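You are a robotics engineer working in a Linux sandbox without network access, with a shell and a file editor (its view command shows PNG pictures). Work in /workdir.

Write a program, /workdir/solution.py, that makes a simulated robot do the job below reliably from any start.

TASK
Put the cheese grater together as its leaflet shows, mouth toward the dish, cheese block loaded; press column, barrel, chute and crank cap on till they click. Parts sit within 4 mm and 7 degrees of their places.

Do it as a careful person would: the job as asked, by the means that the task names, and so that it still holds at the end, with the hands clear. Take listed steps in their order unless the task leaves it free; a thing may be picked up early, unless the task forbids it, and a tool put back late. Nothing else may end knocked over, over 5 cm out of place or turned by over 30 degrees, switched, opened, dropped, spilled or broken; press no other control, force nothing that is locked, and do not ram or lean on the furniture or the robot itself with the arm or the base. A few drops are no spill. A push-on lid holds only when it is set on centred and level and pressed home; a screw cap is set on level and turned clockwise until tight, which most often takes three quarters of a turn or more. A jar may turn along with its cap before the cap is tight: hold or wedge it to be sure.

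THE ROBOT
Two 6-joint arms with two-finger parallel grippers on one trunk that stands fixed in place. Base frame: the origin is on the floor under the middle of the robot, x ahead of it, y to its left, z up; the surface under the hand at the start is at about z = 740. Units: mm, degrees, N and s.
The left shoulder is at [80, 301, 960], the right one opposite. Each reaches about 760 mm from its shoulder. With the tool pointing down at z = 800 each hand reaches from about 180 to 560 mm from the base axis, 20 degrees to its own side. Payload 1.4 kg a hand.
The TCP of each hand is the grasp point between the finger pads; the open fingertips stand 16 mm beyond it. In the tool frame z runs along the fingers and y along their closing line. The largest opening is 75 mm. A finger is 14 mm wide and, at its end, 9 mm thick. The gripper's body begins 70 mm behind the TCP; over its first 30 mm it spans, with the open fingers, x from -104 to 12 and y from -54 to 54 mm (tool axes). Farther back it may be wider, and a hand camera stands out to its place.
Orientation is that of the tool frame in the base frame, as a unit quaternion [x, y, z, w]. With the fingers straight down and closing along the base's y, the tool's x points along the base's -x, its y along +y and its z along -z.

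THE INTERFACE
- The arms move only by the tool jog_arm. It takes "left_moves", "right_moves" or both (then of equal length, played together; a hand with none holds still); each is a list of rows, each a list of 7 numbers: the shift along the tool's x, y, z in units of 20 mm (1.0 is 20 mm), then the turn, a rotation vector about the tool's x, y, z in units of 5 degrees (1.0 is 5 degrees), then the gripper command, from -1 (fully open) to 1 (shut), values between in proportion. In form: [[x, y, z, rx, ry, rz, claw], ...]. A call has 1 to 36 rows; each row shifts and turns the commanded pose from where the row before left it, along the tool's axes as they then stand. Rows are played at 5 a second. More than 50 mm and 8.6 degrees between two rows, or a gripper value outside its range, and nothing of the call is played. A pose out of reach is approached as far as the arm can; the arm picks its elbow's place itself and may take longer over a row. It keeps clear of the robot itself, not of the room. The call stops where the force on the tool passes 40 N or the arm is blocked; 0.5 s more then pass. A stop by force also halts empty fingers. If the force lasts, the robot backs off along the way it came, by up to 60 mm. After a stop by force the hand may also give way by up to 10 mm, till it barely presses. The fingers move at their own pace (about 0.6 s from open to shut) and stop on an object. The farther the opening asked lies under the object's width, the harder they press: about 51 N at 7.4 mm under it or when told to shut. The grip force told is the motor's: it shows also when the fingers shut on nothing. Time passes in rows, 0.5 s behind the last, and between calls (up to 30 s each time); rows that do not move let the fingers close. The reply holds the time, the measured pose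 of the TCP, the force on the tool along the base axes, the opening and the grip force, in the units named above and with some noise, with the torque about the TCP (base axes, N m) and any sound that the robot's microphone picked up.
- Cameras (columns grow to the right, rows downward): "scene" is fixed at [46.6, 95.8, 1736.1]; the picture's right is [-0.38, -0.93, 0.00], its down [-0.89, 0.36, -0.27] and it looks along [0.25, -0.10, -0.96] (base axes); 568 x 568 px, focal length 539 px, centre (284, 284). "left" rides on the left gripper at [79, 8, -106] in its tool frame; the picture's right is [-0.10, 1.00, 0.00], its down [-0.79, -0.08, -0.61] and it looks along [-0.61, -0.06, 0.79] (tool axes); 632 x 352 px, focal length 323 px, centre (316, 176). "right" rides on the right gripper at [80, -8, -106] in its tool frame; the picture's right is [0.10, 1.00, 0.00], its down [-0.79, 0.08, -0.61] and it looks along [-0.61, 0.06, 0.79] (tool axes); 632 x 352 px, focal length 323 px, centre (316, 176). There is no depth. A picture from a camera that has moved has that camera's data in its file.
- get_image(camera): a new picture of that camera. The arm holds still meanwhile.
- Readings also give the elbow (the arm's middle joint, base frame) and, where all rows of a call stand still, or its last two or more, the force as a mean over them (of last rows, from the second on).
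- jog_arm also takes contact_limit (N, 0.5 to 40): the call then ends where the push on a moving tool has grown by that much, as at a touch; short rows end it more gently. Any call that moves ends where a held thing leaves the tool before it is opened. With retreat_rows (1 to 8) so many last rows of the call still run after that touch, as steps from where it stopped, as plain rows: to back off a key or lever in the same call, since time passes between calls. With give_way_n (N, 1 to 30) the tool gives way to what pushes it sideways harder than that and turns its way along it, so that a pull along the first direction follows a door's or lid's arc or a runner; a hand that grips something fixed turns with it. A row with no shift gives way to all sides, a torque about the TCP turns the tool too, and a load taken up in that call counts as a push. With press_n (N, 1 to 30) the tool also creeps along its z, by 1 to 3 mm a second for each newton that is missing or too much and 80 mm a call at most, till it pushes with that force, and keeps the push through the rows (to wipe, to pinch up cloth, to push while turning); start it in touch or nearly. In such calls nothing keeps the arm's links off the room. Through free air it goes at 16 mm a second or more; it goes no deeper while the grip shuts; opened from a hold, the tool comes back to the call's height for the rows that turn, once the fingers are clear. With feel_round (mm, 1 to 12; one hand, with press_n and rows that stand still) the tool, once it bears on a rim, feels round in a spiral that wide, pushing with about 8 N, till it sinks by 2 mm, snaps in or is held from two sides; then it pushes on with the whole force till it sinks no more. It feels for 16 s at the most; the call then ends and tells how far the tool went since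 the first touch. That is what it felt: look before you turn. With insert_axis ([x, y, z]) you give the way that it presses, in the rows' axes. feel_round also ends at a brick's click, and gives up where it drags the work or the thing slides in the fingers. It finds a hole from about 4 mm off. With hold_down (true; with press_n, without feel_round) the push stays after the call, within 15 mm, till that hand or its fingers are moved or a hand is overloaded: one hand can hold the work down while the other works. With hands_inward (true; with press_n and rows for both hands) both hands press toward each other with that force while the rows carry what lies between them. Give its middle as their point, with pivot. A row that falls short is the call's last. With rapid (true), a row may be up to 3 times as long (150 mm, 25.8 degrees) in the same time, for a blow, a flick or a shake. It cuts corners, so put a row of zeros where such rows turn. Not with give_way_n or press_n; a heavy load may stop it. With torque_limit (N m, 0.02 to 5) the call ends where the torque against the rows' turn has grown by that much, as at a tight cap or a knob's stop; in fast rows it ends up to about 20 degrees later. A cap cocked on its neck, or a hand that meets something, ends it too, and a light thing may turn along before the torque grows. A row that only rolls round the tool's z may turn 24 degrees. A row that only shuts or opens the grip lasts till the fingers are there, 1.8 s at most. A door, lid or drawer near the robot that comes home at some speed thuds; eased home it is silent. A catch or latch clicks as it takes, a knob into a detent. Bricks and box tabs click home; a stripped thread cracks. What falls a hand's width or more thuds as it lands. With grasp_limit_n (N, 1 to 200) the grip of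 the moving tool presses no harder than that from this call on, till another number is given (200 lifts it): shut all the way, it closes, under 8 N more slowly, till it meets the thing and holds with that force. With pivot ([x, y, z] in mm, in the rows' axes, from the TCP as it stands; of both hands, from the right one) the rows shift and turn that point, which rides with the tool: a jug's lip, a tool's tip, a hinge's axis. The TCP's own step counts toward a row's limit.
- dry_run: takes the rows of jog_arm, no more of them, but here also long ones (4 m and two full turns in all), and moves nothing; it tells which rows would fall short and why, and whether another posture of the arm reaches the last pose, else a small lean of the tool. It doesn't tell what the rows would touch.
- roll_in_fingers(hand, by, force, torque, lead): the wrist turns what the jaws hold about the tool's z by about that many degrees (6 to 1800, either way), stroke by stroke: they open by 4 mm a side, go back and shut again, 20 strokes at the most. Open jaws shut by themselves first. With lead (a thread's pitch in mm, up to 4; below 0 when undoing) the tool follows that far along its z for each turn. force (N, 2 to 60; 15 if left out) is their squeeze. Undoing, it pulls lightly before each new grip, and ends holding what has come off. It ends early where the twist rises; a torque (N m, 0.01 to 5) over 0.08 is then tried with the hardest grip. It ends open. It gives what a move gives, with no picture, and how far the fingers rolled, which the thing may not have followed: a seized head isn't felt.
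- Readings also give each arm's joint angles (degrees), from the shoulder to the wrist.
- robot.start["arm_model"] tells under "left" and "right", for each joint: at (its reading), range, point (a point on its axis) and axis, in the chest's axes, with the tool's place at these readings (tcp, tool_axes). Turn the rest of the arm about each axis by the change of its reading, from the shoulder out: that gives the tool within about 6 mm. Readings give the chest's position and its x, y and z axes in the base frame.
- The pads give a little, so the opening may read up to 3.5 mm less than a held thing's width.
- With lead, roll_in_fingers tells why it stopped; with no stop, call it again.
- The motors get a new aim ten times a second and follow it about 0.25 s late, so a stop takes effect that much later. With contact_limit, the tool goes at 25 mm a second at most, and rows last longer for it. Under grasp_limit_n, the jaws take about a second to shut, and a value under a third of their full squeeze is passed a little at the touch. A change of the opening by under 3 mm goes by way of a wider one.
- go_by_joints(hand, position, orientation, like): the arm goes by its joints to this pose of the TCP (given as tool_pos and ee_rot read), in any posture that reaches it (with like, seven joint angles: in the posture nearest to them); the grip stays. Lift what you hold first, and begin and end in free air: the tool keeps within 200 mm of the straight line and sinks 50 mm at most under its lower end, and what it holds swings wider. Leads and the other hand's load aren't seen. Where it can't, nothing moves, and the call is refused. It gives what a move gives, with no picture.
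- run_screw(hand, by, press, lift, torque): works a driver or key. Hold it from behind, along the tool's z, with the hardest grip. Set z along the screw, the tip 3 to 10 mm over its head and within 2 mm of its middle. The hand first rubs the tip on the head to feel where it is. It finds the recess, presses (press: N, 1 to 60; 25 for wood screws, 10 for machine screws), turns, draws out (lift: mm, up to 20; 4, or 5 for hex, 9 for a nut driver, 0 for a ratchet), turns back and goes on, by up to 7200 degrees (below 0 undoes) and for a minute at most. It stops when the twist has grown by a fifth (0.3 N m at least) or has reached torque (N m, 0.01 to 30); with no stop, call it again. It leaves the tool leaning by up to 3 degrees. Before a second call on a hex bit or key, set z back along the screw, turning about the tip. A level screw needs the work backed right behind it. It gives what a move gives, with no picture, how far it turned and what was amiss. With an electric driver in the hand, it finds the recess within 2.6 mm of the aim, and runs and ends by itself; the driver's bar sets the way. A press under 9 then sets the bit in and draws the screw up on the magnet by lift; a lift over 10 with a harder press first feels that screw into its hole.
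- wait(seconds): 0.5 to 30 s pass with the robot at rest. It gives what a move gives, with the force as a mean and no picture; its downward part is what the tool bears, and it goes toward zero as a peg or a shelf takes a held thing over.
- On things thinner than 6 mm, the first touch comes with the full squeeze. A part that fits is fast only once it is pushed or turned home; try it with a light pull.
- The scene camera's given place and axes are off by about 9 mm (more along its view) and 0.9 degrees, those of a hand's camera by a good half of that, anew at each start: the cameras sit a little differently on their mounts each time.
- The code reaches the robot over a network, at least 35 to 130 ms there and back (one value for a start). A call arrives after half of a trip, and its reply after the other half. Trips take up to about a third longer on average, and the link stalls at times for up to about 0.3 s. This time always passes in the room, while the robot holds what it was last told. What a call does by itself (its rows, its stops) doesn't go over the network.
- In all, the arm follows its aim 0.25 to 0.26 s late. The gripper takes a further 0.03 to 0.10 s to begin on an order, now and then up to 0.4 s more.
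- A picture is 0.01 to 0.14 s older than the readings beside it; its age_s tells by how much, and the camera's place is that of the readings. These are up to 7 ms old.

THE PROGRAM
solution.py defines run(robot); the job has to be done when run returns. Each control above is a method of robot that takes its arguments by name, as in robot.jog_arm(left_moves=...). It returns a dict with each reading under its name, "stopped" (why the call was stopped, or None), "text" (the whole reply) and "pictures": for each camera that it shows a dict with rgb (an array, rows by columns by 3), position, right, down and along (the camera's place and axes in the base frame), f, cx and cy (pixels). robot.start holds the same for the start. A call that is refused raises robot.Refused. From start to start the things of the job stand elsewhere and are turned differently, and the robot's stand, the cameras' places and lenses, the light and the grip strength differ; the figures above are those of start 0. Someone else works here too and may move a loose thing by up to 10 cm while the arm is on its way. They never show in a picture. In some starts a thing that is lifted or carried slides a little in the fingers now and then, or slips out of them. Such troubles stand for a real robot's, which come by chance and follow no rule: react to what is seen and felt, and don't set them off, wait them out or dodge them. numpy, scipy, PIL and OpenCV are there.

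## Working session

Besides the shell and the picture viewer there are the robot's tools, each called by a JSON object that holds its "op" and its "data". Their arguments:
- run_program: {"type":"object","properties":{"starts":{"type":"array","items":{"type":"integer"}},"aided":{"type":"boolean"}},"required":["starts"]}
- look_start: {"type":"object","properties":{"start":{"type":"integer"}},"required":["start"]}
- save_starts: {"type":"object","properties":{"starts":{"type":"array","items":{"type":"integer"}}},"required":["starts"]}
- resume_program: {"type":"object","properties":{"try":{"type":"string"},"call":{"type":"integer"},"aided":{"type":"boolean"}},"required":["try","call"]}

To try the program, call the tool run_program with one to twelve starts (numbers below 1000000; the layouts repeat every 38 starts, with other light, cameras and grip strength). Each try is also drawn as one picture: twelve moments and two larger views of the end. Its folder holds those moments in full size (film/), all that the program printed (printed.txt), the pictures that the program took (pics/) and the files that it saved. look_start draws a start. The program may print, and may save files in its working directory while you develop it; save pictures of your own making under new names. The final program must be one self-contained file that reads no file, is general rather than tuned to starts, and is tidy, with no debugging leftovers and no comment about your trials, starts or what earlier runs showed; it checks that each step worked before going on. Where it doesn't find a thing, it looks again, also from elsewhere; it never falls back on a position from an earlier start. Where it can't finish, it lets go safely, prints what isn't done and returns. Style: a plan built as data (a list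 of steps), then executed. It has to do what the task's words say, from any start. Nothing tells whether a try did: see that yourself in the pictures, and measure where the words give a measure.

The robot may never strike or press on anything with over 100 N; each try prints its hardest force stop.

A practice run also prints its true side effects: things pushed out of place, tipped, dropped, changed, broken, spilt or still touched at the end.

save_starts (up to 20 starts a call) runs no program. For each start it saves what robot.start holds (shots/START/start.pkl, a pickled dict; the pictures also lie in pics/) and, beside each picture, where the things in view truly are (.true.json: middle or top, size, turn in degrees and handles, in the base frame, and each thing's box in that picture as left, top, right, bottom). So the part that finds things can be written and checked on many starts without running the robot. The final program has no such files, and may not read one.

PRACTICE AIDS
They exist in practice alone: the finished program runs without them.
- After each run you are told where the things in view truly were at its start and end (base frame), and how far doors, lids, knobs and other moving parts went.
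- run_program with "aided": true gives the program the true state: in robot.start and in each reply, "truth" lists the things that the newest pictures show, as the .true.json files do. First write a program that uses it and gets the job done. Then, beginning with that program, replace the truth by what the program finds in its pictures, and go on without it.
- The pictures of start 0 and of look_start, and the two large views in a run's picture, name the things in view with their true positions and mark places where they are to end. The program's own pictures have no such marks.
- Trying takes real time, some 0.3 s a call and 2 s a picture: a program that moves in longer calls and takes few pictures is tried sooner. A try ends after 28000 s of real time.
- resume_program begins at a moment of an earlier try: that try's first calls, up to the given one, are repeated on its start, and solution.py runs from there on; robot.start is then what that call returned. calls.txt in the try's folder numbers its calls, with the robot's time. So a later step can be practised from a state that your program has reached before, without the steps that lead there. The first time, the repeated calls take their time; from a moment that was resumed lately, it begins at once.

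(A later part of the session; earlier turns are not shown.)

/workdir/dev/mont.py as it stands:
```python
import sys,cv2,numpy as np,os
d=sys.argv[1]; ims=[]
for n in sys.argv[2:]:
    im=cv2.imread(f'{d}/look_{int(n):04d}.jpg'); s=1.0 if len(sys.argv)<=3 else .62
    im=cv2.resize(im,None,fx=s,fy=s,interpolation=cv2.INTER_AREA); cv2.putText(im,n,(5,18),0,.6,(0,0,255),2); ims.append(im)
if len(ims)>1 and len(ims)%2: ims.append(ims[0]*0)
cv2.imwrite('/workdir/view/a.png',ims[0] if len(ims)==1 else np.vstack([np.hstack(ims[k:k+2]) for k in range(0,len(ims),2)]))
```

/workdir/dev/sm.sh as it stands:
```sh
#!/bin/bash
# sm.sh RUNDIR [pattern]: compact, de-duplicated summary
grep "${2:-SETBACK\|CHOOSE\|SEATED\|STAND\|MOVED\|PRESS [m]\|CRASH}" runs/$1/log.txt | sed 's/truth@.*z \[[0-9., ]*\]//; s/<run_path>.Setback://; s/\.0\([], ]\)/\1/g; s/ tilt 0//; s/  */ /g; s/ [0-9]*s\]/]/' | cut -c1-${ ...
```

View /workdir/view/a.png

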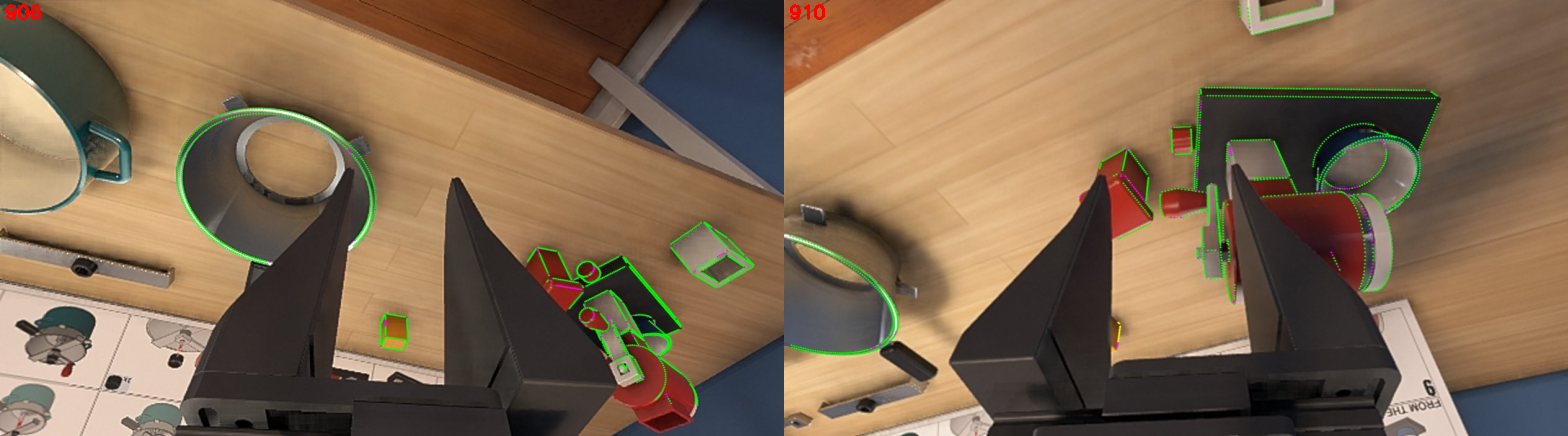

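{"op": "run_program", "data": {"starts": [240,241,242,243,246,249,254,255,259,260,262,263], "aided": true}}

```text
start 240: the program ran to its end; ended at 1184 s after 905 calls; force stops 0; side effects: none; picture: runs/035_start240/film.png
truly, at the start (base frame, mm): grater foot middle [396.0, 67.0, 758.0], turned -99.0 degrees; cheese dish middle [566.0, 80.0, 757.0], turned 87.0 degrees; grater drum middle [506.0, -10.0, 788.0], turned -5.0 degrees; grater crank middle [587.0, 236.0, 759.0], turned 21.0 degrees; cheese block middle [440.0, -108.0, 758.0], turned -35.0 degrees; cheese pusher middle [604.0, -11.0, 771.0], turned -132.0 degrees; grater column middle [386.0, 305.0, 774.0], turned 166.0 degrees; grater barrel middle [489.0, 300.0, 783.0], turned 42.0 degrees; crank cap middle [402.0, 226.0, 747.0], turned 75.0 degrees; feed chute middle [597.0, -115.0, 761.0], turned 115.0 degrees; cast iron pot middle [435.0, -485.0, 778.0], turned -90.0 degrees; mill hopper middle [465.0, -280.0, 770.0], turned 0.0 degrees; sieve disc middle [400.0, -665.0, 751.0], turned 90.0 degrees; cross bar middle [630.0, -460.0, 751.0], turned -180.0 degrees; mill paddle middle [535.0, -670.0, 786.0], turned 120.0 degrees
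truly, at the end (base frame, mm): grater foot middle [397.0, 67.0, 758.0], turned -99.0 degrees; cheese dish middle [403.0, 101.0, 770.0], turned 75.0 degrees; grater drum middle [389.0, 21.0, 860.0], turned -7.0 degrees; grater crank middle [381.0, -25.0, 835.0], turned 160.0 degrees; cheese pusher middle [389.0, 24.0, 952.0], turned -97.0 degrees; grater column middle [390.0, 22.0, 793.0], turned 81.0 degrees; grater barrel middle [390.0, 26.0, 856.0], turned -97.0 degrees; crank cap middle [384.0, -26.0, 861.0], turned -11.0 degrees; feed chute middle [390.0, 23.0, 914.0], turned 83.0 degrees; mill hopper middle [465.0, -280.0, 770.0], turned 0.0 degrees; cast iron pot middle [435.0, -485.0, 778.0], turned -90.0 degrees
the grater is put together

start 241: the program ran to its end; ended at 1065 s after 829 calls; force stops 0; side effects: none; picture: runs/035_start241/film.png
truly, at the start (base frame, mm): grater foot middle [355.0, 120.0, 758.0], turned -90.0 degrees; cheese dish middle [530.0, 139.0, 757.0], turned 165.0 degrees; grater drum middle [450.0, 427.0, 788.0], turned 70.0 degrees; grater crank middle [493.0, 48.0, 759.0], turned -28.0 degrees; cheese block middle [294.0, -79.0, 758.0], turned 97.0 degrees; cheese pusher middle [440.0, 133.0, 771.0], turned 84.0 degrees; grater column middle [582.0, 225.0, 774.0], turned 20.0 degrees; grater barrel middle [462.0, 269.0, 783.0], turned -171.0 degrees; crank cap middle [426.0, -30.0, 747.0], turned 95.0 degrees; feed chute middle [361.0, -64.0, 761.0], turned -76.0 degrees; cast iron pot middle [385.0, -435.0, 778.0], turned -90.0 degrees; mill hopper middle [415.0, -230.0, 770.0], turned 0.0 degrees; sieve disc middle [350.0, -615.0, 751.0], turned 90.0 degrees; cross bar middle [580.0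, -410.0, 751.0], turned -180.0 degrees; mill paddle middle [485.0, -620.0, 786.0], turned 120.0 degrees; mill crank middle [585.0, -591.0, 760.0], turned -90.0 degrees
truly, at the end (base frame, mm): grater foot middle [355.0, 120.0, 758.0], turned -90.0 degrees; cheese dish middle [356.0, 155.0, 770.0], turned 108.0 degrees; grater drum middle [355.0, 72.0, 860.0], turned 3.0 degrees; grater crank middle [360.0, 26.0, 834.0], turned 21.0 degrees; cheese pusher middle [357.0, 73.0, 952.0], turned 92.0 degrees; grater column middle [355.0, 75.0, 793.0], turned -90.0 degrees; grater barrel middle [355.0, 78.0, 856.0], turned -89.0 degrees; crank cap middle [357.0, 25.0, 860.0], turned 2.0 degrees; feed chute middle [355.0, 74.0, 914.0], turned -88.0 degrees; mill hopper middle [415.0, -230.0, 770.0], turned 0.0 degrees; cast iron pot middle [385.0, -435.0, 778.0], turned -90.0 degrees
the grater is put together

start 242: the program ran to its end; ended at 1353 s after 982 calls; force stops 0; side effects: none; picture: runs/035_start242/film.png
truly, at the start (base frame, mm): grater foot middle [382.0, 127.0, 758.0], turned 83.0 degrees; cheese dish middle [644.0, 133.0, 757.0], turned -146.0 degrees; grater drum middle [612.0, 287.0, 788.0], turned 91.0 degrees; grater crank middle [371.0, -23.0, 759.0], turned -164.0 degrees; cheese block middle [428.0, 254.0, 758.0], turned 94.0 degrees; cheese pusher middle [605.0, 17.0, 771.0], turned 60.0 degrees; grater column middle [539.0, 56.0, 774.0], turned -84.0 degrees; grater barrel middle [555.0, 375.0, 783.0], turned -2.0 degrees; crank cap middle [557.0, 108.0, 747.0], turned 131.0 degrees; feed chute middle [546.0, 191.0, 761.0], turned -78.0 degrees; cast iron pot middle [435.0, -385.0, 778.0], turned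 -90.0 degrees; sieve disc middle [400.0, -565.0, 751.0], turned 90.0 degrees; mill hopper middle [465.0, -180.0, 770.0], turned 0.0 degrees; mill paddle middle [535.0, -570.0, 786.0], turned 120.0 degrees; cross bar middle [630.0, -360.0, 751.0], turned -180.0 degrees; mill crank middle [635.0, -541.0, 760.0], turned -90.0 degrees
truly, at the end (base frame, mm): grater foot middle [382.0, 127.0, 758.0], turned 83.0 degrees; cheese dish middle [377.0, 92.0, 770.0], turned 115.0 degrees; grater drum middle [388.0, 175.0, 860.0], turned -5.0 degrees; grater crank middle [397.0, 220.0, 835.0], turned -21.0 degrees; cheese pusher middle [389.0, 173.0, 952.0], turned 84.0 degrees; grater barrel middle [387.0, 168.0, 856.0], turned 84.0 degrees; crank cap middle [393.0, 221.0, 861.0], turned 175.0 degrees; feed chute middle [388.0, 172.0, 914.0], turned -96.0 degrees; cast iron pot middle [435.0, -385.0, 778.0], turned -90.0 degrees; mill hopper middle [465.0, -180.0, 770.0], turned 0.0 degrees
setback: the cheese has slid in the fingers
the grater is put together

start 243: the program ran to its end; ended at 1306 s after 1026 calls; force stops 0; side effects: none; picture: runs/035_start243/film.png
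truly, at the start (base frame, mm): grater foot middle [326.0, 96.0, 758.0], turned 83.0 degrees; cheese dish middle [449.0, 289.0, 757.0], turned 55.0 degrees; grater drum middle [570.0, 232.0, 788.0], turned -178.0 degrees; grater crank middle [544.0, 110.0, 759.0], turned 159.0 degrees; cheese block middle [521.0, 5.0, 758.0], turned -30.0 degrees; cheese pusher middle [445.0, -112.0, 771.0], turned -91.0 degrees; grater column middle [439.0, 42.0, 774.0], turned 41.0 degrees; grater barrel middle [574.0, 320.0, 783.0], turned 77.0 degrees; crank cap middle [453.0, 182.0, 747.0], turned 29.0 degrees; feed chute middle [318.0, -92.0, 761.0], turned 134.0 degrees; cast iron pot middle [385.0, -435.0, 778.0], turned -90.0 degrees; mill hopper middle [415.0, -230.0, 770.0], turned 0.0 degrees; sieve disc middle [350.0, -615.0, 751.0], turned 90.0 degrees; mill paddle middle [485.0, -620.0, 786.0], turned 120.0 degrees; cross bar middle [580.0, -410.0, 751.0], turned -180.0 degrees; cheese grater leaflet middle [763.0, 137.0, 873.0], turned -86.0 degrees
truly, at the end (base frame, mm): grater foot middle [326.0, 96.0, 758.0], turned 83.0 degrees; cheese dish middle [321.0, 59.0, 770.0], turned -104.0 degrees; cheese pusher middle [331.0, 141.0, 952.0], turned -98.0 degrees; feed chute middle [332.0, 141.0, 914.0], turned -98.0 degrees; mill hopper middle [415.0, -230.0, 770.0], turned 0.0 degrees; cast iron pot middle [385.0, -435.0, 778.0], turned -90.0 degrees
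setback: the dish is not seen where it was
setback: the grater is not where it was
setback: the drum has slid in the fingers
setback: a move was stopped: stopped in row 3 (right hand): the held thing left the tool; the commanded pose is now the measured one
the grater is put together

start 246: the program ran to its end; ended at 1448 s after 1095 calls; force stops 2, the hardest at 42 N; side effects: none; picture: runs/035_start246/film.png
truly, at the start (base frame, mm): grater foot middle [338.0, 70.0, 758.0], turned 75.0 degrees; cheese dish middle [522.0, 36.0, 757.0], turned -57.0 degrees; grater drum middle [523.0, 180.0, 788.0], turned 54.0 degrees; grater crank middle [457.0, -117.0, 759.0], turned 173.0 degrees; cheese block middle [598.0, 227.0, 758.0], turned 142.0 degrees; cheese pusher middle [597.0, -130.0, 771.0], turned 37.0 degrees; grater column middle [578.0, 299.0, 774.0], turned 74.0 degrees; grater barrel middle [400.0, 289.0, 783.0], turned -72.0 degrees; crank cap middle [310.0, -65.0, 747.0], turned 158.0 degrees; feed chute middle [372.0, -150.0, 761.0], turned -1.0 degrees; cast iron pot middle [385.0, -485.0, 778.0], turned -90.0 degrees; mill hopper middle [415.0, -280.0, 770.0], turned 0.0 degrees; sieve disc middle [350.0, -665.0, 751.0], turned 90.0 degrees; cross bar middle [580.0, -460.0, 751.0], turned -180.0 degrees; mill paddle middle [485.0, -670.0, 786.0], turned 120.0 degrees
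truly, at the end (base frame, mm): grater foot middle [338.0, 71.0, 758.0], turned 75.0 degrees; cheese dish middle [328.0, 36.0, 770.0], turned 165.0 degrees; grater drum middle [351.0, 117.0, 860.0], turned 165.0 degrees; grater crank middle [366.0, 161.0, 835.0], turned -30.0 degrees; cheese block middle [351.0, 116.0, 903.0], turned 76.0 degrees; cheese pusher middle [352.0, 115.0, 952.0], turned 76.0 degrees; grater column middle [350.0, 114.0, 793.0], turned 74.0 degrees; grater barrel middle [349.0, 111.0, 856.0], turned 75.0 degrees; crank cap middle [363.0, 162.0, 860.0], turned -15.0 degrees; feed chute middle [350.0, 115.0, 914.0], turned 76.0 degrees; mill hopper middle [415.0, -280.0, 770.0], turned 0.0 degrees; cast iron pot middle [385.0, -485.0, 778.0], turned -90.0 degrees
setback: the cap is not seen where it was
setback: the cap did not click
setback: the cap did not click
the grater is put together

start 249: the program ran to its end; ended at 1728 s after 1371 calls; force stops 0; side effects: none; picture: runs/035_start249/film.png
truly, at the start (base frame, mm): grater foot middle [396.0, 35.0, 758.0], turned 102.0 degrees; cheese dish middle [304.0, 268.0, 757.0], turned 85.0 degrees; grater drum middle [577.0, 229.0, 788.0], turned 13.0 degrees; grater crank middle [591.0, 115.0, 759.0], turned 161.0 degrees; cheese block middle [326.0, -146.0, 758.0], turned 99.0 degrees; cheese pusher middle [503.0, 45.0, 771.0], turned 177.0 degrees; grater column middle [502.0, 177.0, 774.0], turned -177.0 degrees; grater barrel middle [405.0, 326.0, 783.0], turned -58.0 degrees; crank cap middle [475.0, -144.0, 747.0], turned -63.0 degrees; feed chute middle [600.0, -82.0, 761.0], turned -158.0 degrees; mill hopper middle [415.0, -280.0, 770.0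], turned 0.0 degrees; cast iron pot middle [385.0, -485.0, 778.0], turned -90.0 degrees
truly, at the end (base frame, mm): grater foot middle [396.0, 36.0, 758.0], turned 102.0 degrees; cheese dish middle [404.0, -1.0, 770.0], turned -70.0 degrees; grater drum middle [386.0, 82.0, 860.0], turned 14.0 degrees; grater crank middle [380.0, 128.0, 835.0], turned -15.0 degrees; cheese pusher middle [388.0, 80.0, 952.0], turned -79.0 degrees; grater column middle [387.0, 80.0, 793.0], turned -78.0 degrees; grater barrel middle [388.0, 76.0, 856.0], turned 100.0 degrees; crank cap middle [379.0, 128.0, 861.0], turned -171.0 degrees; feed chute middle [387.0, 80.0, 914.0], turned -80.0 degrees; mill hopper middle [415.0, -280.0, 770.0], turned 0.0 degrees; cast iron pot middle [385.0, -485.0, 778.0], turned -90.0 degrees
setback: the cap did not go in
the grater is put together

start 254: the program ran to its end; ended at 1296 s after 994 calls; force stops 0; side effects: none; picture: runs/035_start254/film.png
truly, at the start (base frame, mm): grater foot middle [358.0, 47.0, 758.0], turned -95.0 degrees; cheese dish middle [493.0, 141.0, 757.0], turned -23.0 degrees; grater drum middle [436.0, 283.0, 788.0], turned 82.0 degrees; grater crank middle [608.0, 166.0, 759.0], turned 103.0 degrees; cheese block middle [619.0, 67.0, 758.0], turned -127.0 degrees; cheese pusher middle [616.0, -25.0, 771.0], turned 107.0 degrees; grater column middle [486.0, -47.0, 774.0], turned 77.0 degrees; grater barrel middle [335.0, 291.0, 783.0], turned -111.0 degrees; crank cap middle [271.0, 75.0, 747.0], turned -33.0 degrees; feed chute middle [370.0, -152.0, 761.0], turned -91.0 degrees; cast iron pot middle [385.0, -485.0, 778.0], turned -90.0 degrees; mill hopper middle [415.0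, -280.0, 770.0], turned 0.0 degrees; sieve disc middle [350.0, -665.0, 751.0], turned 90.0 degrees; cross bar middle [580.0, -460.0, 751.0], turned -180.0 degrees; mill paddle middle [485.0, -670.0, 786.0], turned 120.0 degrees; mill crank middle [585.0, -641.0, 760.0], turned -90.0 degrees
truly, at the end (base frame, mm): grater foot middle [358.0, 47.0, 758.0], turned -95.0 degrees; cheese dish middle [362.0, 81.0, 770.0], turned -93.0 degrees; grater drum middle [354.0, 1.0, 860.0], turned -2.0 degrees; grater crank middle [353.0, -45.0, 835.0], turned 77.0 degrees; cheese block middle [353.0, 1.0, 903.0], turned -92.0 degrees; cheese pusher middle [356.0, 3.0, 952.0], turned 87.0 degrees; grater column middle [354.0, 2.0, 793.0], turned 85.0 degrees; grater barrel middle [355.0, 6.0, 856.0], turned -93.0 degrees; crank cap middle [352.0, -46.0, 861.0], turned 178.0 degrees; feed chute middle [355.0, 2.0, 914.0], turned -93.0 degrees; mill hopper middle [415.0, -280.0, 770.0], turned 0.0 degrees; cast iron pot middle [385.0, -485.0, 778.0], turned -90.0 degrees
the grater is put together

start 255: the program ran to its end; ended at 1316 s after 861 calls; force stops 0; side effects: none; picture: runs/035_start255/film.png
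truly, at the start (base frame, mm): grater foot middle [391.0, 161.0, 758.0], turned -98.0 degrees; cheese dish middle [545.0, 173.0, 757.0], turned 97.0 degrees; grater drum middle [612.0, 317.0, 788.0], turned 13.0 degrees; grater crank middle [401.0, -86.0, 759.0], turned 178.0 degrees; cheese block middle [367.0, -34.0, 758.0], turned -93.0 degrees; cheese pusher middle [599.0, -54.0, 771.0], turned -59.0 degrees; grater column middle [415.0, 295.0, 774.0], turned 26.0 degrees; grater barrel middle [519.0, 294.0, 783.0], turned 132.0 degrees; crank cap middle [501.0, 99.0, 747.0], turned -132.0 degrees; feed chute middle [460.0, 15.0, 761.0], turned 154.0 degrees; cast iron pot middle [435.0, -435.0, 778.0], turned -90.0 degrees; mill hopper middle [465.0, -230.0, 770.0], turned 0.0 degrees; sieve disc middle [400.0, -615.0, 751.0], turned 90.0 degrees; cross bar middle [630.0, -410.0, 751.0], turned -180.0 degrees; mill paddle middle [535.0, -620.0, 786.0], turned 120.0 degrees
truly, at the end (base frame, mm): grater foot middle [391.0, 161.0, 758.0], turned -98.0 degrees; cheese dish middle [397.0, 198.0, 770.0], turned 53.0 degrees; grater drum middle [393.0, 178.0, 813.0], turned -72.0 degrees; grater crank middle [401.0, -86.0, 759.0], turned 178.0 degrees; cheese block middle [367.0, -34.0, 758.0], turned -93.0 degrees; cheese pusher middle [599.0, -54.0, 771.0], turned -59.0 degrees; grater column middle [384.0, 117.0, 793.0], turned -9.0 degrees; grater barrel middle [385.0, 121.0, 856.0], turned -98.0 degrees; crank cap middle [501.0, 99.0, 747.0], turned -132.0 degrees; feed chute middle [460.0, 15.0, 761.0], turned 154.0 degrees; mill hopper middle [465.0, -230.0, 770.0], turned 0.0 degrees; cast iron pot middle [435.0, -435.0, 778.0], turned -90.0 degrees
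not done: put the drum in its place; put the crank in its place; put the cap in its place; put the chute in its place; put the cheese in its place; put the pusher in its place

start 259: the program ran to its end; ended at 1673 s after 1199 calls; force stops 0; side effects: none; picture: runs/035_start259/film.png
truly, at the start (base frame, mm): grater foot middle [404.0, 93.0, 758.0], turned -95.0 degrees; cheese dish middle [519.0, 23.0, 757.0], turned -101.0 degrees; grater drum middle [573.0, 333.0, 788.0], turned -117.0 degrees; grater crank middle [535.0, 129.0, 759.0], turned 101.0 degrees; cheese block middle [479.0, -74.0, 758.0], turned -42.0 degrees; cheese pusher middle [597.0, 131.0, 771.0], turned -139.0 degrees; grater column middle [622.0, 22.0, 774.0], turned -140.0 degrees; grater barrel middle [394.0, 251.0, 783.0], turned -74.0 degrees; crank cap middle [555.0, -131.0, 747.0], turned -118.0 degrees; feed chute middle [353.0, -152.0, 761.0], turned 78.0 degrees; cast iron pot middle [435.0, -485.0, 778.0], turned -90.0 degrees; mill hopper middle [465.0, -280.0, 770.0], turned 0.0 degrees; sieve disc middle [400.0, -665.0, 751.0], turned 90.0 degrees; mill paddle middle [535.0, -670.0, 786.0], turned 120.0 degrees; cross bar middle [630.0, -460.0, 751.0], turned -180.0 degrees
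truly, at the end (base frame, mm): grater foot middle [404.0, 93.0, 758.0], turned -95.0 degrees; cheese dish middle [408.0, 128.0, 770.0], turned -56.0 degrees; grater drum middle [400.0, 45.0, 860.0], turned -3.0 degrees; grater crank middle [392.0, 0.0, 835.0], turned 159.0 degrees; cheese pusher middle [399.0, 47.0, 952.0], turned -94.0 degrees; grater column middle [400.0, 48.0, 793.0], turned -95.0 degrees; grater barrel middle [400.0, 52.0, 856.0], turned -95.0 degrees; crank cap middle [395.0, -1.0, 861.0], turned 174.0 degrees; feed chute middle [400.0, 48.0, 914.0], turned 86.0 degrees; mill hopper middle [465.0, -280.0, 770.0], turned 0.0 degrees; cast iron pot middle [435.0, -485.0, 778.0], turned -90.0 degrees
setback: the drum could not be taken the right way
setback: the cheese is not seen where it was
setback: the cheese is not seen where it was
the grater is put together

start 260: the program ran to its end; ended at 1330 s after 1028 calls; force stops 0; side effects: none; picture: runs/035_start260/film.png
truly, at the start (base frame, mm): grater foot middle [369.0, 125.0, 758.0], turned -82.0 degrees; cheese dish middle [380.0, 285.0, 757.0], turned -127.0 degrees; grater drum middle [576.0, 397.0, 788.0], turned -7.0 degrees; grater crank middle [518.0, -28.0, 759.0], turned 97.0 degrees; cheese block middle [543.0, 61.0, 758.0], turned -4.0 degrees; cheese pusher middle [408.0, -82.0, 771.0], turned -116.0 degrees; grater column middle [509.0, 395.0, 774.0], turned 81.0 degrees; grater barrel middle [507.0, 192.0, 783.0], turned 39.0 degrees; crank cap middle [434.0, -2.0, 747.0], turned -39.0 degrees; feed chute middle [323.0, -43.0, 761.0], turned -63.0 degrees; cast iron pot middle [385.0, -435.0, 778.0], turned -90.0 degrees; mill hopper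 middle [415.0, -230.0, 770.0], turned 0.0 degrees; sieve disc middle [350.0, -615.0, 751.0], turned 90.0 degrees; cross bar middle [580.0, -410.0, 751.0], turned -180.0 degrees; mill paddle middle [485.0, -620.0, 786.0], turned 120.0 degrees; mill crank middle [585.0, -591.0, 760.0], turned -90.0 degrees
truly, at the end (base frame, mm): grater foot middle [369.0, 125.0, 758.0], turned -82.0 degrees; cheese dish middle [365.0, 162.0, 770.0], turned 159.0 degrees; grater drum middle [377.0, 78.0, 860.0], turned -173.0 degrees; grater crank middle [381.0, 32.0, 834.0], turned 148.0 degrees; cheese pusher middle [375.0, 79.0, 952.0], turned -82.0 degrees; grater column middle [376.0, 81.0, 793.0], turned 98.0 degrees; grater barrel middle [375.0, 84.0, 856.0], turned -82.0 degrees; crank cap middle [383.0, 31.0, 860.0], turned -173.0 degrees; feed chute middle [376.0, 80.0, 914.0], turned -82.0 degrees; mill hopper middle [415.0, -230.0, 770.0], turned 0.0 degrees; cast iron pot middle [385.0, -435.0, 778.0], turned -90.0 degrees
setback: a joint of the grater has popped open
the grater is put together

start 262: the program ran to its end; ended at 1197 s after 934 calls; force stops 0; side effects: none; picture: runs/035_start262/film.png
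truly, at the start (base frame, mm): grater foot middle [279.0, 100.0, 758.0], turned -94.0 degrees; cheese dish middle [461.0, 85.0, 757.0], turned 100.0 degrees; grater drum middle [516.0, 227.0, 788.0], turned -111.0 degrees; grater crank middle [339.0, -82.0, 759.0], turned -138.0 degrees; cheese block middle [416.0, -55.0, 758.0], turned 73.0 degrees; cheese pusher middle [253.0, -89.0, 771.0], turned 43.0 degrees; grater column middle [309.0, 292.0, 774.0], turned 176.0 degrees; grater barrel middle [425.0, 219.0, 783.0], turned -166.0 degrees; crank cap middle [473.0, -58.0, 747.0], turned -158.0 degrees; feed chute middle [421.0, -117.0, 761.0], turned 104.0 degrees; cast iron pot middle [335.0, -485.0, 778.0], turned -90.0 degrees; mill hopper middle [365.0, -280.0, 770.0], turned 0.0 degrees; cross bar middle [530.0, -460.0, 751.0], turned -180.0 degrees; sieve disc middle [300.0, -665.0, 751.0], turned 90.0 degrees; mill paddle middle [435.0, -670.0, 786.0], turned 120.0 degrees; mill crank middle [535.0, -641.0, 760.0], turned -90.0 degrees
truly, at the end (base frame, mm): cheese pusher middle [276.0, 53.0, 952.0], turned 88.0 degrees; grater barrel middle [276.0, 59.0, 856.0], turned -93.0 degrees; feed chute middle [276.0, 54.0, 914.0], turned 87.0 degrees; mill hopper middle [365.0, -280.0, 770.0], turned 0.0 degrees; cast iron pot middle [335.0, -485.0, 778.0], turned -90.0 degrees
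the grater is put together

start 263: the program ran to its end; ended at 1295 s after 978 calls; force stops 0; side effects: none; picture: runs/035_start263/film.png
truly, at the start (base frame, mm): grater foot middle [274.0, 78.0, 758.0], turned -95.0 degrees; cheese dish middle [428.0, 70.0, 757.0], turned -14.0 degrees; grater drum middle [558.0, 212.0, 788.0], turned -168.0 degrees; grater crank middle [443.0, 210.0, 759.0], turned -80.0 degrees; cheese block middle [319.0, -57.0, 758.0], turned 117.0 degrees; cheese pusher middle [562.0, -18.0, 771.0], turned 29.0 degrees; grater column middle [375.0, 158.0, 774.0], turned -20.0 degrees; grater barrel middle [332.0, 325.0, 783.0], turned -102.0 degrees; crank cap middle [493.0, -98.0, 747.0], turned -159.0 degrees; feed chute middle [409.0, -36.0, 761.0], turned 172.0 degrees; mill hopper middle [365.0, -280.0, 770.0], turned 0.0 degrees; cast iron pot middle [335.0, -485.0, 778.0], turned -90.0 degrees; cheese grater leaflet middle [727.0, 46.0, 873.0], turned -90.0 degrees
truly, at the end (base frame, mm): grater foot middle [274.0, 78.0, 758.0], turned -95.0 degrees; cheese dish middle [277.0, 113.0, 770.0], turned -2.0 degrees; grater drum middle [270.0, 32.0, 860.0], turned -180.0 degrees; grater crank middle [264.0, -14.0, 835.0], turned 151.0 degrees; cheese block middle [270.0, 32.0, 903.0], turned -95.0 degrees; cheese pusher middle [269.0, 35.0, 952.0], turned 87.0 degrees; grater column middle [270.0, 33.0, 793.0], turned -95.0 degrees; grater barrel middle [270.0, 37.0, 856.0], turned -94.0 degrees; crank cap middle [266.0, -15.0, 861.0], turned -5.0 degrees; feed chute middle [270.0, 34.0, 914.0], turned 87.0 degrees; mill hopper middle [365.0, -280.0, 770.0], turned 0.0 degrees; cast iron pot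 middle [335.0, -485.0, 778.0], turned -90.0 degrees
setback: the pusher is not seen where it was
the grater is put together
```

```bash
cd /workdir; grep -h "STEP end" runs/035*/log.txt | cut -c1-200 | sed 's/ROOM.*\]//' | tr '\n' ';'; echo; W=200 dev/sm.sh 035_start255 'SETBACK\|CHOOSE\|SEATED\|MOVED\|PRESS\|STEP\|text' | tail -n +18 | head -50
```

```text
[905 1184s] STEP end  clicks 4-0/4;[829 1065s] STEP end  clicks 4-0/4;[982 1353s] STEP end  clicks 4-0/4;[1026 1306s] STEP end  clicks 4-0/4;[1095 1448s] STEP end  clicks 6-2/4;[1371 1728s] STEP end  clicks 4-0/4;[994 1296s] STEP end  clicks 5-1/4;[861 1316s] STEP end  clicks 2-0/2;[1199 1673s] STEP end  clicks 4-0/4;[1028 1330s] STEP end  clicks 5-1/4;[934 1197s] STEP end  clicks 4-0/4;[978 1295s] STEP end  clicks 4-0/4;
[267] SEATED column True True [ 0.3 -0.4 -0.7 1.2 -0.2 -1.5] 
[267] STEP put the barrel in its place clicks 1-0/1
[267] CHOOSE barrel [530.6 303. 739.9] yaw 131 take 37 end 37 direct 28 stops 1 score 28
[303] PRESS lined barrel left 17 [ 0.6 -0. 17. 0.1 -0.4 0.3] F [-2.5 0.3 -2.4] clicks 1 0
[311] PRESS touched barrel left 9 [-0.6 0.3 8.8 0.1 0.1 0.3] F [-2.5 0.8 3.6] clicks 1 0
[315] PRESS engaged barrel left 6 [-0.9 0.2 5. 0.2 -0.1 0.3] F [1.3 0.4 8.9] clicks 1 0
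[327] PRESS finished barrel left 1.9 [-0.8 -0.8 -1.2 -0.2 0.1 0.3] F [-0.9 1.4 23.6] clicks 2 0
[330] PRESS relaxed barrel left 1.4 [ 0.4 0. 1.4 -0.3 -0.2 0.3] F [-3.9 2.3 -0.3] clicks 2 0
[336] SEATED barrel True True [-0.5 0. 2. -0.2 -0.1 0.4] 
[336] STEP put the drum in its place clicks 2-0/2
[346] CHOOSE drum [623.6 326.1 739.9] yaw -166 take 37 end 37 direct -inf stops 386 score 24
[393] CHOOSE drum [550.1 149.1 767.6] yaw -2 tilt 92 take 37 end 37 direct 36 stops 1 score 36
[428] PRESS lined drum left 61.1 [ -0.5 -0.3 -61.1 -0.2 0.2 -0. ] F [ 1.6 0.8 -1.9] clicks 2 0
[435] PRESS touched drum left 55.2 [ 0.4 0.7 -55.1 -0.2 0.4 -0.5] F [4.8 2.7 1.2] clicks 2 0
[437] PRESS engaged drum left 54.7 [ 0.7 0.6 -54.2 -0. 0.6 -0.4] F [-1.2 5.8 3.4] clicks 2 0
[437] PRESS finished drum left 54.7 [ 0.7 0.6 -54.2 -0. 0.6 -0.4] F [-1.2 5.8 3.4] clicks 2 0
[442] PRESS relaxed drum left 54.8 [ -0.1 1.3 -54.8 0.2 1.3 -1.2] F [-3.4 1.4 2.5] clicks 2 0
[500] SEATED drum False False [-11.1 -0.5 2.7 3.9 6.4 -0.6] 
[861] STEP end ROOM 484 725 -306 [6779, 71489] clicks 2-0/2
```

```bash
cd /workdir; awk '/STEP put the cap/{f=1} /STEP put the chute/{f=0} f' runs/035_start246/log.txt | grep -v "jog\|step \|held\|LOOK" | sed 's/lag.*//; s/truth@.*//; s/  */ /g' | cut -c1-130 | head -130
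```

```text
[525 713s] STEP put the cap in its place clicks 2-0/2
[525 713s] CHOOSE cap [311.2 -60.5 739.7] yaw -1 tilt 0 
[525 713s] CHOOSE cap [311.2 -60.5 739.7] yaw -1 tilt 0 
[535 736s] SETBACK seize < pick < fetch < fit < attempt :: <run_path>.Setback: the cap is not seen where it was
[537 739s] STEP find the parts clicks 2-0/2
[541 749s] STEP put the cap in its place clicks 2-0/2
[541 749s] CHOOSE cap [311.8 -61.1 740. ] yaw 12 tilt 0 
[541 749s] CHOOSE cap [311.8 -61.1 740. ] yaw 12 tilt 0 
[569 795s] backing [31.8]
[578 809s] slide r short -1.1 left -1.1 push 0.0 res 1.8 side [ 0.4 -0.1 2.1] F [-0.3 -1.7 2.6] 
[579 810s] slide r short -2.2 left -1.7 push 0.0 res 6.6 side [ 0.1 -0. 1.3] F [-3.4 -5.9 1.4] 
[580 811s] slide r short -2.2 left -1.3 push 0.0 res 8.9 side [ 0.6 -0.1 2.3] F [-2.6 -8.4 6. ] 
[588 820s] PRESS lined cap left 11.6 [-0.4 0.1 11.6 -0.5 -0.3 -0.2] F [ 3.1 1.2 -1.7] clicks 2 0
[589 820s] slide l short 10.1 left 10.1 push 0.0 res 1.1 side [ 0.1 -0. 0.2] F [-0.9 1.4 0.1] 
[590 822s] slide l short 9.9 left 10.0 push 0.0 res 3.1 side [-0.6 0.2 0.7] F [-0.1 3.2 0. ] 
[591 822s] slide l short 9.3 left 9.8 push 1.5 res 5.8 side [ 0.3 -0. 1.4] F [ 3.5 5. -0.7] 
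[592 824s] slide l short 9.3 left 9.5 push 2.0 res 3.4 side [-0. 0. 1.1] F [-0.8 3.7 -1.2] 
[593 824s] slide l short 9.2 left 9.2 push 2.0 res 2.5 side [-0.1 0. 1.1] F [-1.4 3. -1. ] 
[593 824s] PRESS touched cap left 9.2 [ 0.6 -1. 9.2 -0.6 0. 0.3] F [-1.4 3. -1. ] clicks 2 0
[594 826s] feel short 9.9 left 9.9 res -0.4 drag 1.0 want [ 0.5 -0.1 -0.1] at [ 0.6 -0.2 -0.3] F [-0.9 -0.1 0.9] 0.6
[595 826s] feel short 9.3 left 9.4 res 3.3 drag 1.2 want [ 0.3 -0.1 0.8] at [ 0.8 -0.2 0.5] F [ 3.4 2.5 -0.2] 0.4
[596 828s] feel short 9.5 left 9.6 res 3.6 drag 0.5 want [-0.7 0.2 0.7] at [-1.4 0.4 -1.2] F [ 3.5 2.8 -0.6] 0.5
[597 828s] feel short 9.6 left 9.6 res 2.6 drag 1.0 want [-1.1 0.3 -0.2] at [-1. 0.3 -0.8] F [ 0.1 2.6 -1.7] 0.4
[598 830s] feel short 9.7 left 9.7 res 2.2 drag 0.0 want [-0.6 0.2 -1.1] at [ 0.2 -0.1 -1.4] F [-4.9 3.7 1.8] 0.8
[599 830s] feel short 9.5 left 9.7 res 4.0 drag 0.0 want [ 0.3 -0.1 -1.4] at [ 0.1 -0.1 -1.4] F [0.9 3.9 1.2] 0.5
[600 832s] feel short 9.7 left 9.7 res 0.4 drag 0.8 want [ 1.1 -0.3 -0.9] at [ 0.3 -0.1 -1.3] F [-3.6 1.4 0.9] 0.5
[601 832s] feel short 9.8 left 9.8 res 1.1 drag 0.3 want [ 1.5 -0.4 -0. ] at [ 1.9 -0.5 0.1] F [-3.1 2. 0.5] 0.4
[602 834s] feel short 9.5 left 9.7 res 4.1 drag 0.3 want [ 1.4 -0.4 0.9] at [ 1.2 -0.3 0.7] F [ 3.3 3.3 -0.9] 0.4
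[603 834s] feel short 9.2 left 9.3 res 3.3 drag 1.3 want [ 0.7 -0.2 1.6] at [ 1. -0.3 0.6] F [ 0.9 3.2 -1. ] 0.3
[604 836s] feel short 9.2 left 9.2 res 2.2 drag 1.8 want [-0.2 0.1 1.9] at [ 0.5 -0.1 1.2] F [ 0.8 2. -1.7] 0.3
[605 836s] feel short 8.1 left 8.2 res 3.2 drag 0.4 want [-1.1 0.3 1.5] at [-2.6 0.8 1.8] F [ 4.9 2. -0.5] 0.3
[606 838s] slide l short 5.5 left 5.5 push 2.0 res 0.7 side [-0.2 0.1 -0.5] F [ 1.5 0.3 -1. ] 
[607 838s] slide l short 3.6 left 3.6 push 1.0 res 2.3 side [-1.6 0.4 -0.8] F [ 3.4 1.4 -2.3] 
[608 840s] slide l short 2.9 left 3.0 push 0.0 res 3.5 side [-0.6 0.2 0.3] F [ 3.2 2.7 -1.4] 
[609 840s] slide l short 1.6 left 1.9 push 1.5 res 4.8 side [ 0.1 -0. 0.4] F [ 5. 3.6 -2.1] 
[610 842s] slide l short 1.7 left 1.7 push 0.5 res 1.4 side [-0.2 0.1 0.7] F [-2.1 2. -2.1] 
[611 842s] slide l short 1.0 left 1.7 push 2.0 res 7.3 side [ 0.2 -0.1 0.6] F [ 4.8 6.2 -0.8] 
[612 844s] slide l short 1.3 left 1.5 push 2.0 res 3.8 side [0. 0. 0.6] F [-1.2 4.3 0. ] 
[612 844s] PRESS engaged cap left 1.5 [-0.2 2.3 1.3 -0.6 -0.1 0.2] F [-1.2 4.3 0. ] clicks 2 0
[613 844s] slide l short 2.1 left 2.1 push 2.0 res -0.3 side [ 0.4 -0.1 0.2] F [-2.1 0.3 0.2] 
[613 844s] slide r short -0.8 left -0.1 push 2.0 res 8.1 side [ 0.8 -0.2 0.3] F [-1.4 -7.9 6.6] 
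[614 846s] slide l short 2.0 left 2.1 push 3.5 res 0.0 side [ 0.5 -0.1 0. ] F [-2.5 0.7 -0.8] 
[614 846s] slide r short -1.4 left 0.0 push 3.5 res 12.6 side [ 0.1 -0. -0.3] F [ -6.1 -11.3 4.5] 
[615 846s] slide l short 1.9 left 2.4 push 5.0 res 5.9 side [-0. 0. 0.5] F [4. 5. 0.8] 
[615 846s] slide r short -2.2 left -0.7 push 5.0 res 13.9 side [ 0.7 -0.2 -0.7] F [ -4.8 -13. 2.1] 
[616 848s] slide l short 1.2 left 1.7 push 6.5 res 5.5 side [ 0.1 -0. 0.3] F [-0.6 5.8 -1.1] 
[616 848s] slide r short -2.1 left -0.4 push 6.5 res 14.3 side [ 0.2 -0.1 -0.7] F [ -5.4 -13.3 3.4] 
[617 848s] slide l short 0.4 left 1.2 push 8.0 res 7.4 side [ 0.7 -0.2 0.2] F [5. 6.3 0.4] 
[617 848s] slide r short -2.3 left -0.5 push 8.0 res 15.7 side [ 0.5 -0.2 -0.4] F [ -4.8 -14.8 7.4] 
[618 850s] slide l short -0.8 left 0.6 push 9.5 res 11.2 side [ 0.5 -0.1 -0.1] F [ 4.8 10.3 -0.7] 
[618 850s] slide r short -2.4 left 0.1 push 9.5 res 19.9 side [ 0.3 -0.1 -0.4] F [ -6.9 -18.6 7.1] 
[619 850s] slide l short -1.6 left -0.1 push 11.0 res 12.2 side [ 0.1 -0. -0.4] F [ 1.2 12.3 0.2] 
[619 850s] slide r short -2.4 left 0.0 push 11.0 res 19.2 side [-0.2 0. -1. ] F [ -5.9 -18.2 4.1] 
[620 852s] slide l short -1.8 left 0.5 push 12.5 res 13.0 side [ 0.1 -0. -0.2] F [ 0.2 13.5 1.9] 
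[620 852s] slide r short -2.7 left 0.8 push 12.5 res 26.1 side [-0.2 0. -0.4] F [ -9.9 -24.1 10.6] 
[621 853s] slide l short -2.0 left 0.4 push 14.0 res 14.7 side [ 0.2 -0. -0.1] F [ 2.1 14.8 4. ] 
[621 853s] slide r short -2.8 left 0.6 push 14.0 res 26.0 side [-0.4 0.1 -0.9] F [ -7.6 -24.7 7.7] 
[622 854s] slide l short -2.4 left 0.3 push 15.5 res 15.8 side [ 0.3 -0.1 0.3] F [ 0.6 16.3 4.3] 
[622 854s] slide r short -2.9 left 0.7 push 15.5 res 27.2 side [-0. -0. -0.5] F [ -8. -25.8 10.4] 
[623 855s] slide l short -2.6 left 0.8 push 17.0 res 18.4 side [ 0.1 -0. 0.7] F [ 4.3 18. 5. ] 
[623 855s] slide r short -3.5 left 1.1 push 17.0 res 33.8 side [ 0.1 -0.1 -0.6] F [-11.3 -31.7 12.3] 
[624 856s] slide l short -3.1 left 0.8 push 18.5 res 20.4 side [ 0.2 -0.1 0.6] F [ 5.9 19.6 3.4] 
[624 856s] slide r short -3.8 left 1.2 push 18.5 res 36.6 side [ 0.8 -0.2 -0.9] F [-13.6 -33.9 12.1] 
[625 856s] text: heard: pop | stops so far: 1, the hardest at 42 N | stopped in row 2 (right hand): the force on the tool passed i
[625 856s] PRESS finished cap left 1.4 [-0.8 0.7 0.7 -1.2 -0.4 0.1] F [0.4 7.5 2.6] clicks 2 1
[625 856s] PRESS relaxed cap left 1.4 [-0.8 0.7 0.7 -1.2 -0.4 0.1] F [0.4 7.5 2.6] clicks 2 1
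[625 856s] SETBACK complete < fit < attempt :: <run_path>.Setback: the cap did not click
[626 858s] text: stops so far: 1, the hardest at 42 N
[627 860s] text: stops so far: 1, the hardest at 42 N
[628 861s] text: stops so far: 1, the hardest at 42 N
[629 862s] text: stops so far: 1, the hardest at 42 N
[630 867s] text: stops so far: 1, the hardest at 42 N
[631 868s] text: stops so far: 1, the hardest at 42 N
[633 877s] text: stops so far: 1, the hardest at 42 N
[634 878s] text: stops so far: 1, the hardest at 42 N
[636 880s] text: stops so far: 1, the hardest at 42 N
[637 881s] text: stops so far: 1, the hardest at 42 N
[638 882s] text: stops so far: 1, the hardest at 42 N
[638 882s] slide l short 54.3 left 54.3 push 0.0 res 0.5 side [-1.5 0.6 0. ] F [1.1 0.1 0.5] 
[639 883s] text: stops so far: 1, the hardest at 42 N
[639 883s] slide l short 53.4 left 53.4 push 0.0 res 1.2 side [-1.5 0.8 0. ] F [ 1.4 -0.1 1.2] 
[640 884s] text: stops so far: 1, the hardest at 42 N
[640 884s] slide l short 52.3 left 52.3 push 0.0 res 1.2 side [-1.4 0.1 0. ] F [-3.6 1.7 1.2] 
[641 885s] text: stops so far: 1, the hardest at 42 N
[641 885s] slide l short 51.5 left 51.5 push 0.0 res -0.2 side [-1.9 0.4 0. ] F [-3.6 1.1 -0.2] 
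[642 886s] text: stops so far: 1, the hardest at 42 N
[642 886s] slide l short 50.4 left 50.4 push 0.0 res 1.3 side [-1.4 1.1 0. ] F [-3.2 0.9 1.3] 
[643 887s] text: stops so far: 1, the hardest at 42 N
[643 887s] slide l short 49.0 left 49.0 push 0.0 res 1.0 side [-1.5 -0.6 0. ] F [ 0.9 -0.9 1. ] 
[644 888s] text: stops so far: 1, the hardest at 42 N
[644 888s] slide l short 48.2 left 48.2 push 0.0 res 1.1 side [0.1 1.6 0. ] F [1.6 0. 1.1] 
[645 889s] text: stops so far: 1, the hardest at 42 N
[645 889s] slide l short 47.2 left 47.2 push 0.0 res 0.6 side [-0.5 0.2 0. ] F [-1.7 0.3 0.6] 
[646 890s] text: stops so far: 1, the hardest at 42 N
[646 890s] slide l short 47.5 left 47.5 push 0.0 res 1.5 side [-1.1 0.1 0. ] F [-4.5 0.8 1.5] 
[647 891s] text: stops so far: 1, the hardest at 42 N
[647 891s] slide l short 47.1 left 47.1 push 0.0 res -0.5 side [0.2 1.7 0. ] F [-0.5 0.1 -0.5] 
[648 892s] text: stops so far: 1, the hardest at 42 N
[649 893s] text: stops so far: 1, the hardest at 42 N
[650 894s] text: stops so far: 1, the hardest at 42 N
[651 896s] text: stops so far: 1, the hardest at 42 N
[652 897s] text: stops so far: 1, the hardest at 42 N
[653 898s] text: stops so far: 1, the hardest at 42 N
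[654 898s] STEP put the barrel in its place clicks 2-1/2
[654 898s] CHOOSE barrel [351.8 116.8 814.8] yaw 76 tilt 4 
[655 900s] text: stops so far: 1, the hardest at 42 N
[656 905s] text: stops so far: 1, the hardest at 42 N
[657 906s] text: stops so far: 1, the hardest at 42 N
[659 908s] text: stops so far: 1, the hardest at 42 N
[660 910s] text: stops so far: 1, the hardest at 42 N
[661 910s] text: stops so far: 1, the hardest at 42 N
[662 911s] text: stops so far: 1, the hardest at 42 N
[664 913s] text: stops so far: 1, the hardest at 42 N
[665 914s] text: stops so far: 1, the hardest at 42 N
[666 915s] text: stops so far: 1, the hardest at 42 N
[667 916s] text: stops so far: 1, the hardest at 42 N
[668 917s] text: stops so far: 1, the hardest at 42 N
[669 919s] text: stops so far: 1, the hardest at 42 N
[670 920s] text: heard: snap | stops so far: 1, the hardest at 42 N
[670 920s] slide l short 1.3 left 1.3 push 0.0 res 0.9 side [0.2 0.7 0. ] F [-1.6 1.9 0.9] 
[671 921s] text: stops so far: 1, the hardest at 42 N
[671 921s] slide l short 1.1 left 1.1 push 0.0 res 0.9 side [-0.8 -0.6 -0. ] F [-3.2 2.2 0.9] 
[672 922s] text: stops so far: 1, the hardest at 42 N
[672 922s] slide l short 0.3 left 1.1 push 1.5 res 7.2 side [-0.4 1.1 0. ] F [0. 0. 7.2] 
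[673 923s] text: stops so far: 1, the hardest at 42 N
[673 923s] slide l short 0.5 left 1.6 push 0.5 res 9.7 side [-1. -0.4 0. ] F [ 2. -3.9 9.7] 
[674 924s] text: stops so far: 1, the hardest at 42 N
[674 924s] slide l short 0.3 left 1.8 push 2.1 res 12.7 side [-0.8 -0.2 0. ] F [ 1.6 -2.9 12.7] 
[675 925s] text: stops so far: 1, the hardest at 42 N
[675 925s] slide l short -0.2 left 1.1 push 3.9 res 11.2 side [-0.6 0.4 0. ] F [-2.7 0.1 11.2] 
```

```bash
cd /workdir; grep "LOOK\|backing\|PRESS\|SETBACK\|STEP\|heard" runs/035_start246/log.txt | awk -F'[][ ]' '$2>555 && $2<900' | grep -v "^.* LOOK" | cut -c1-150; grep "jog r" runs/035_start246/log.txt | awk -F'[][ ]' '$2>568 && $2<582' | sed 's/  */ /g' | cut -c1-150; rm -f view/a.png; python dev/mont.py runs/035_start246 569 573 584; ls runs/035_start246/film
```

```text
[569 795s] backing [31.8]
[588 820s] PRESS lined cap left 11.6 [-0.4  0.1 11.6 -0.5 -0.3 -0.2] F [ 3.1  1.2 -1.7] clicks 2 0
[593 824s] PRESS touched cap left 9.2 [ 0.6 -1.   9.2 -0.6  0.   0.3] F [-1.4  3.  -1. ] clicks 2 0
[612 844s] PRESS engaged cap left 1.5 [-0.2  2.3  1.3 -0.6 -0.1  0.2] F [-1.2  4.3  0. ] clicks 2 0
[625 856s]    text: heard: pop | stops so far: 1, the hardest at 42 N | stopped in row 2 (right hand): the force on the tool passed its limit at 42 N 
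[625 856s] PRESS finished cap left 1.4 [-0.8  0.7  0.7 -1.2 -0.4  0.1] F [0.4 7.5 2.6] clicks 2 1
[625 856s] PRESS relaxed cap left 1.4 [-0.8  0.7  0.7 -1.2 -0.4  0.1] F [0.4 7.5 2.6] clicks 2 1
[625 856s] SETBACK complete < fit < attempt :: <run_path>.Setback: the cap did not click
[654 898s] STEP put the barrel in its place clicks 2-1/2
[670 920s]    text: heard: snap | stops so far: 1, the hardest at 42 N
[680 930s] PRESS finished barrel left 0.7 [ 0.2  1.5 -2.4 -0.3 -0.2  0.3] F [ 1.4 -3.  22.6] clicks 3 1
[685 935s] PRESS relaxed barrel left 1.6 [ 1.  -1.   1.2 -1.1 -0.3  0.1] F [ 3.5 -2.6  5.4] clicks 3 1
[691 941s] STEP put the cap in its place clicks 3-1/2
[716 979s] backing [31.9]
[733 1002s] PRESS lined cap left 12.1 [ 0.1 -0.3 12.1 -0.   0.2 -0.3] F [ 3.6  1.1 -1.2] clicks 3 1
[738 1007s] PRESS touched cap left 3.9 [ 0.  -0.4  3.9 -0.5 -0.1 -0.1] F [ 3.7  0.9 -1. ] clicks 3 1
[743 1012s] PRESS engaged cap left 1.1 [ 0.6 -0.2  1.1 -0.5 -0.2  0.4] F [-3.5  0.9 -0.9] clicks 3 1
[756 1025s]    text: heard: pop | stops so far: 2, the hardest at 42 N | stopped in row 2 (right hand): the force on the tool passed its limit at 40 N
[756 1025s] PRESS finished cap left 1.3 [ 0.3 -1.3  0.5 -1.  -0.   0.5] F [1.1 7.3 2.4] clicks 3 2
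[756 1025s] PRESS relaxed cap left 1.3 [ 0.3 -1.3  0.5 -1.  -0.   0.5] F [1.1 7.3 2.4] clicks 3 2
[756 1025s] SETBACK complete < fit < attempt :: <run_path>.Setback: the cap did not click
[806 1085s] STEP put the barrel in its place clicks 3-2/2
[822 1106s]    text: heard: snap | stops so far: 2, the hardest at 42 N
[833 1117s] PRESS finished barrel left 0.5 [ 0.6  0.9 -2.6  0.  -0.4  0.2] F [-0.3 -1.3 23.2] clicks 4 2
[838 1122s] PRESS relaxed barrel left 0.6 [ 0.8 -1.8  0.6 -0.3 -0.6  0.3] F [-3.6  2.9  0.7] clicks 4 2
[845 1129s] STEP put the cap in its place clicks 4-2/2
[872 1169s] backing [31.8]
[891 1194s] PRESS lined cap left 10.9 [ 0.1 -0.5 10.9 -0.1 -0.  -0.2] F [ 2.3  1.5 -1.4] clicks 4 2
[896 1199s] PRESS touched cap left 3.9 [0.3 0.1 3.9 0.5 0.3 0.5] F [-0.6  0.4  0.8] clicks 4 2
[570 798s] jog r 3 sum [0. 0. 0. 0. 0. 0.] at [301.5 130.7 913.5] F [-0.3 -1. 0.7] gap 46.9 
[571 802s] jog r 19 sum [ 73.9 -57.8 -97.3 -28.9 -35.7 17.1] at [331. 38.1 868.7] F [-1.9 0.2 0. ] gap 46.9 
[572 803s] jog r 1 sum [0. 0. 0. 0. 0. 0.] at [331. 38.1 868.6] F [-1. -1. 1.3] gap 46.9 
[574 805s] jog r 2 sum [-0.3 0.8 5.7 -0. 0.3 0.2] at [330.4 42.6 866.9] F [-1. -2.2 1.3] gap 46.9 
[575 806s] jog r 2 sum [-1.4 -0.3 6. 0.1 -0.2 0.1] at [332.5 48.4 866.8] F [-1.9 -2.7 2.5] gap 46.9 
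[576 807s] jog r 2 sum [ 2.6 1. 5.1 -0.2 0.8 0.8] at [333.2 53.3 863.7] F [-1.5 -2.5 1.1] gap 46.9 
[577 808s] jog r 2 sum [-0.9 -0.1 5.4 0. 0.2 0.2] at [335. 57.9 863.8] F [-2.1 -2.8 1.1] gap 46.9 
[578 809s] jog r 2 sum [-3.4 -0.5 1.5 0.1 -0.9 -0.2] at [335.2 59.4 861.9] F [-0.3 -1.7 2.6] gap 46.9 
[579 810s] jog r 2 sum [-1.5 -0. 1.1 -0.1 -0.2 -0.1] at [335.8 60.4 862.8] F [-3.4 -5.9 1.4] gap 47.2 
[580 811s] jog r 2 sum [2. 0.6 0.7 0.2 0.3 0.2] at [335.3 60.5 861.7] F [-2.6 -8.4 6. ] gap 47.0 
00_0s.png
01_46s.png
02_116s.png
03_162s.png
04_229s.png
05_321s.png
06_513s.png
07_711s.png
08_877s.png
09_1025s.png
10_1261s.png
11_1448s.png
```

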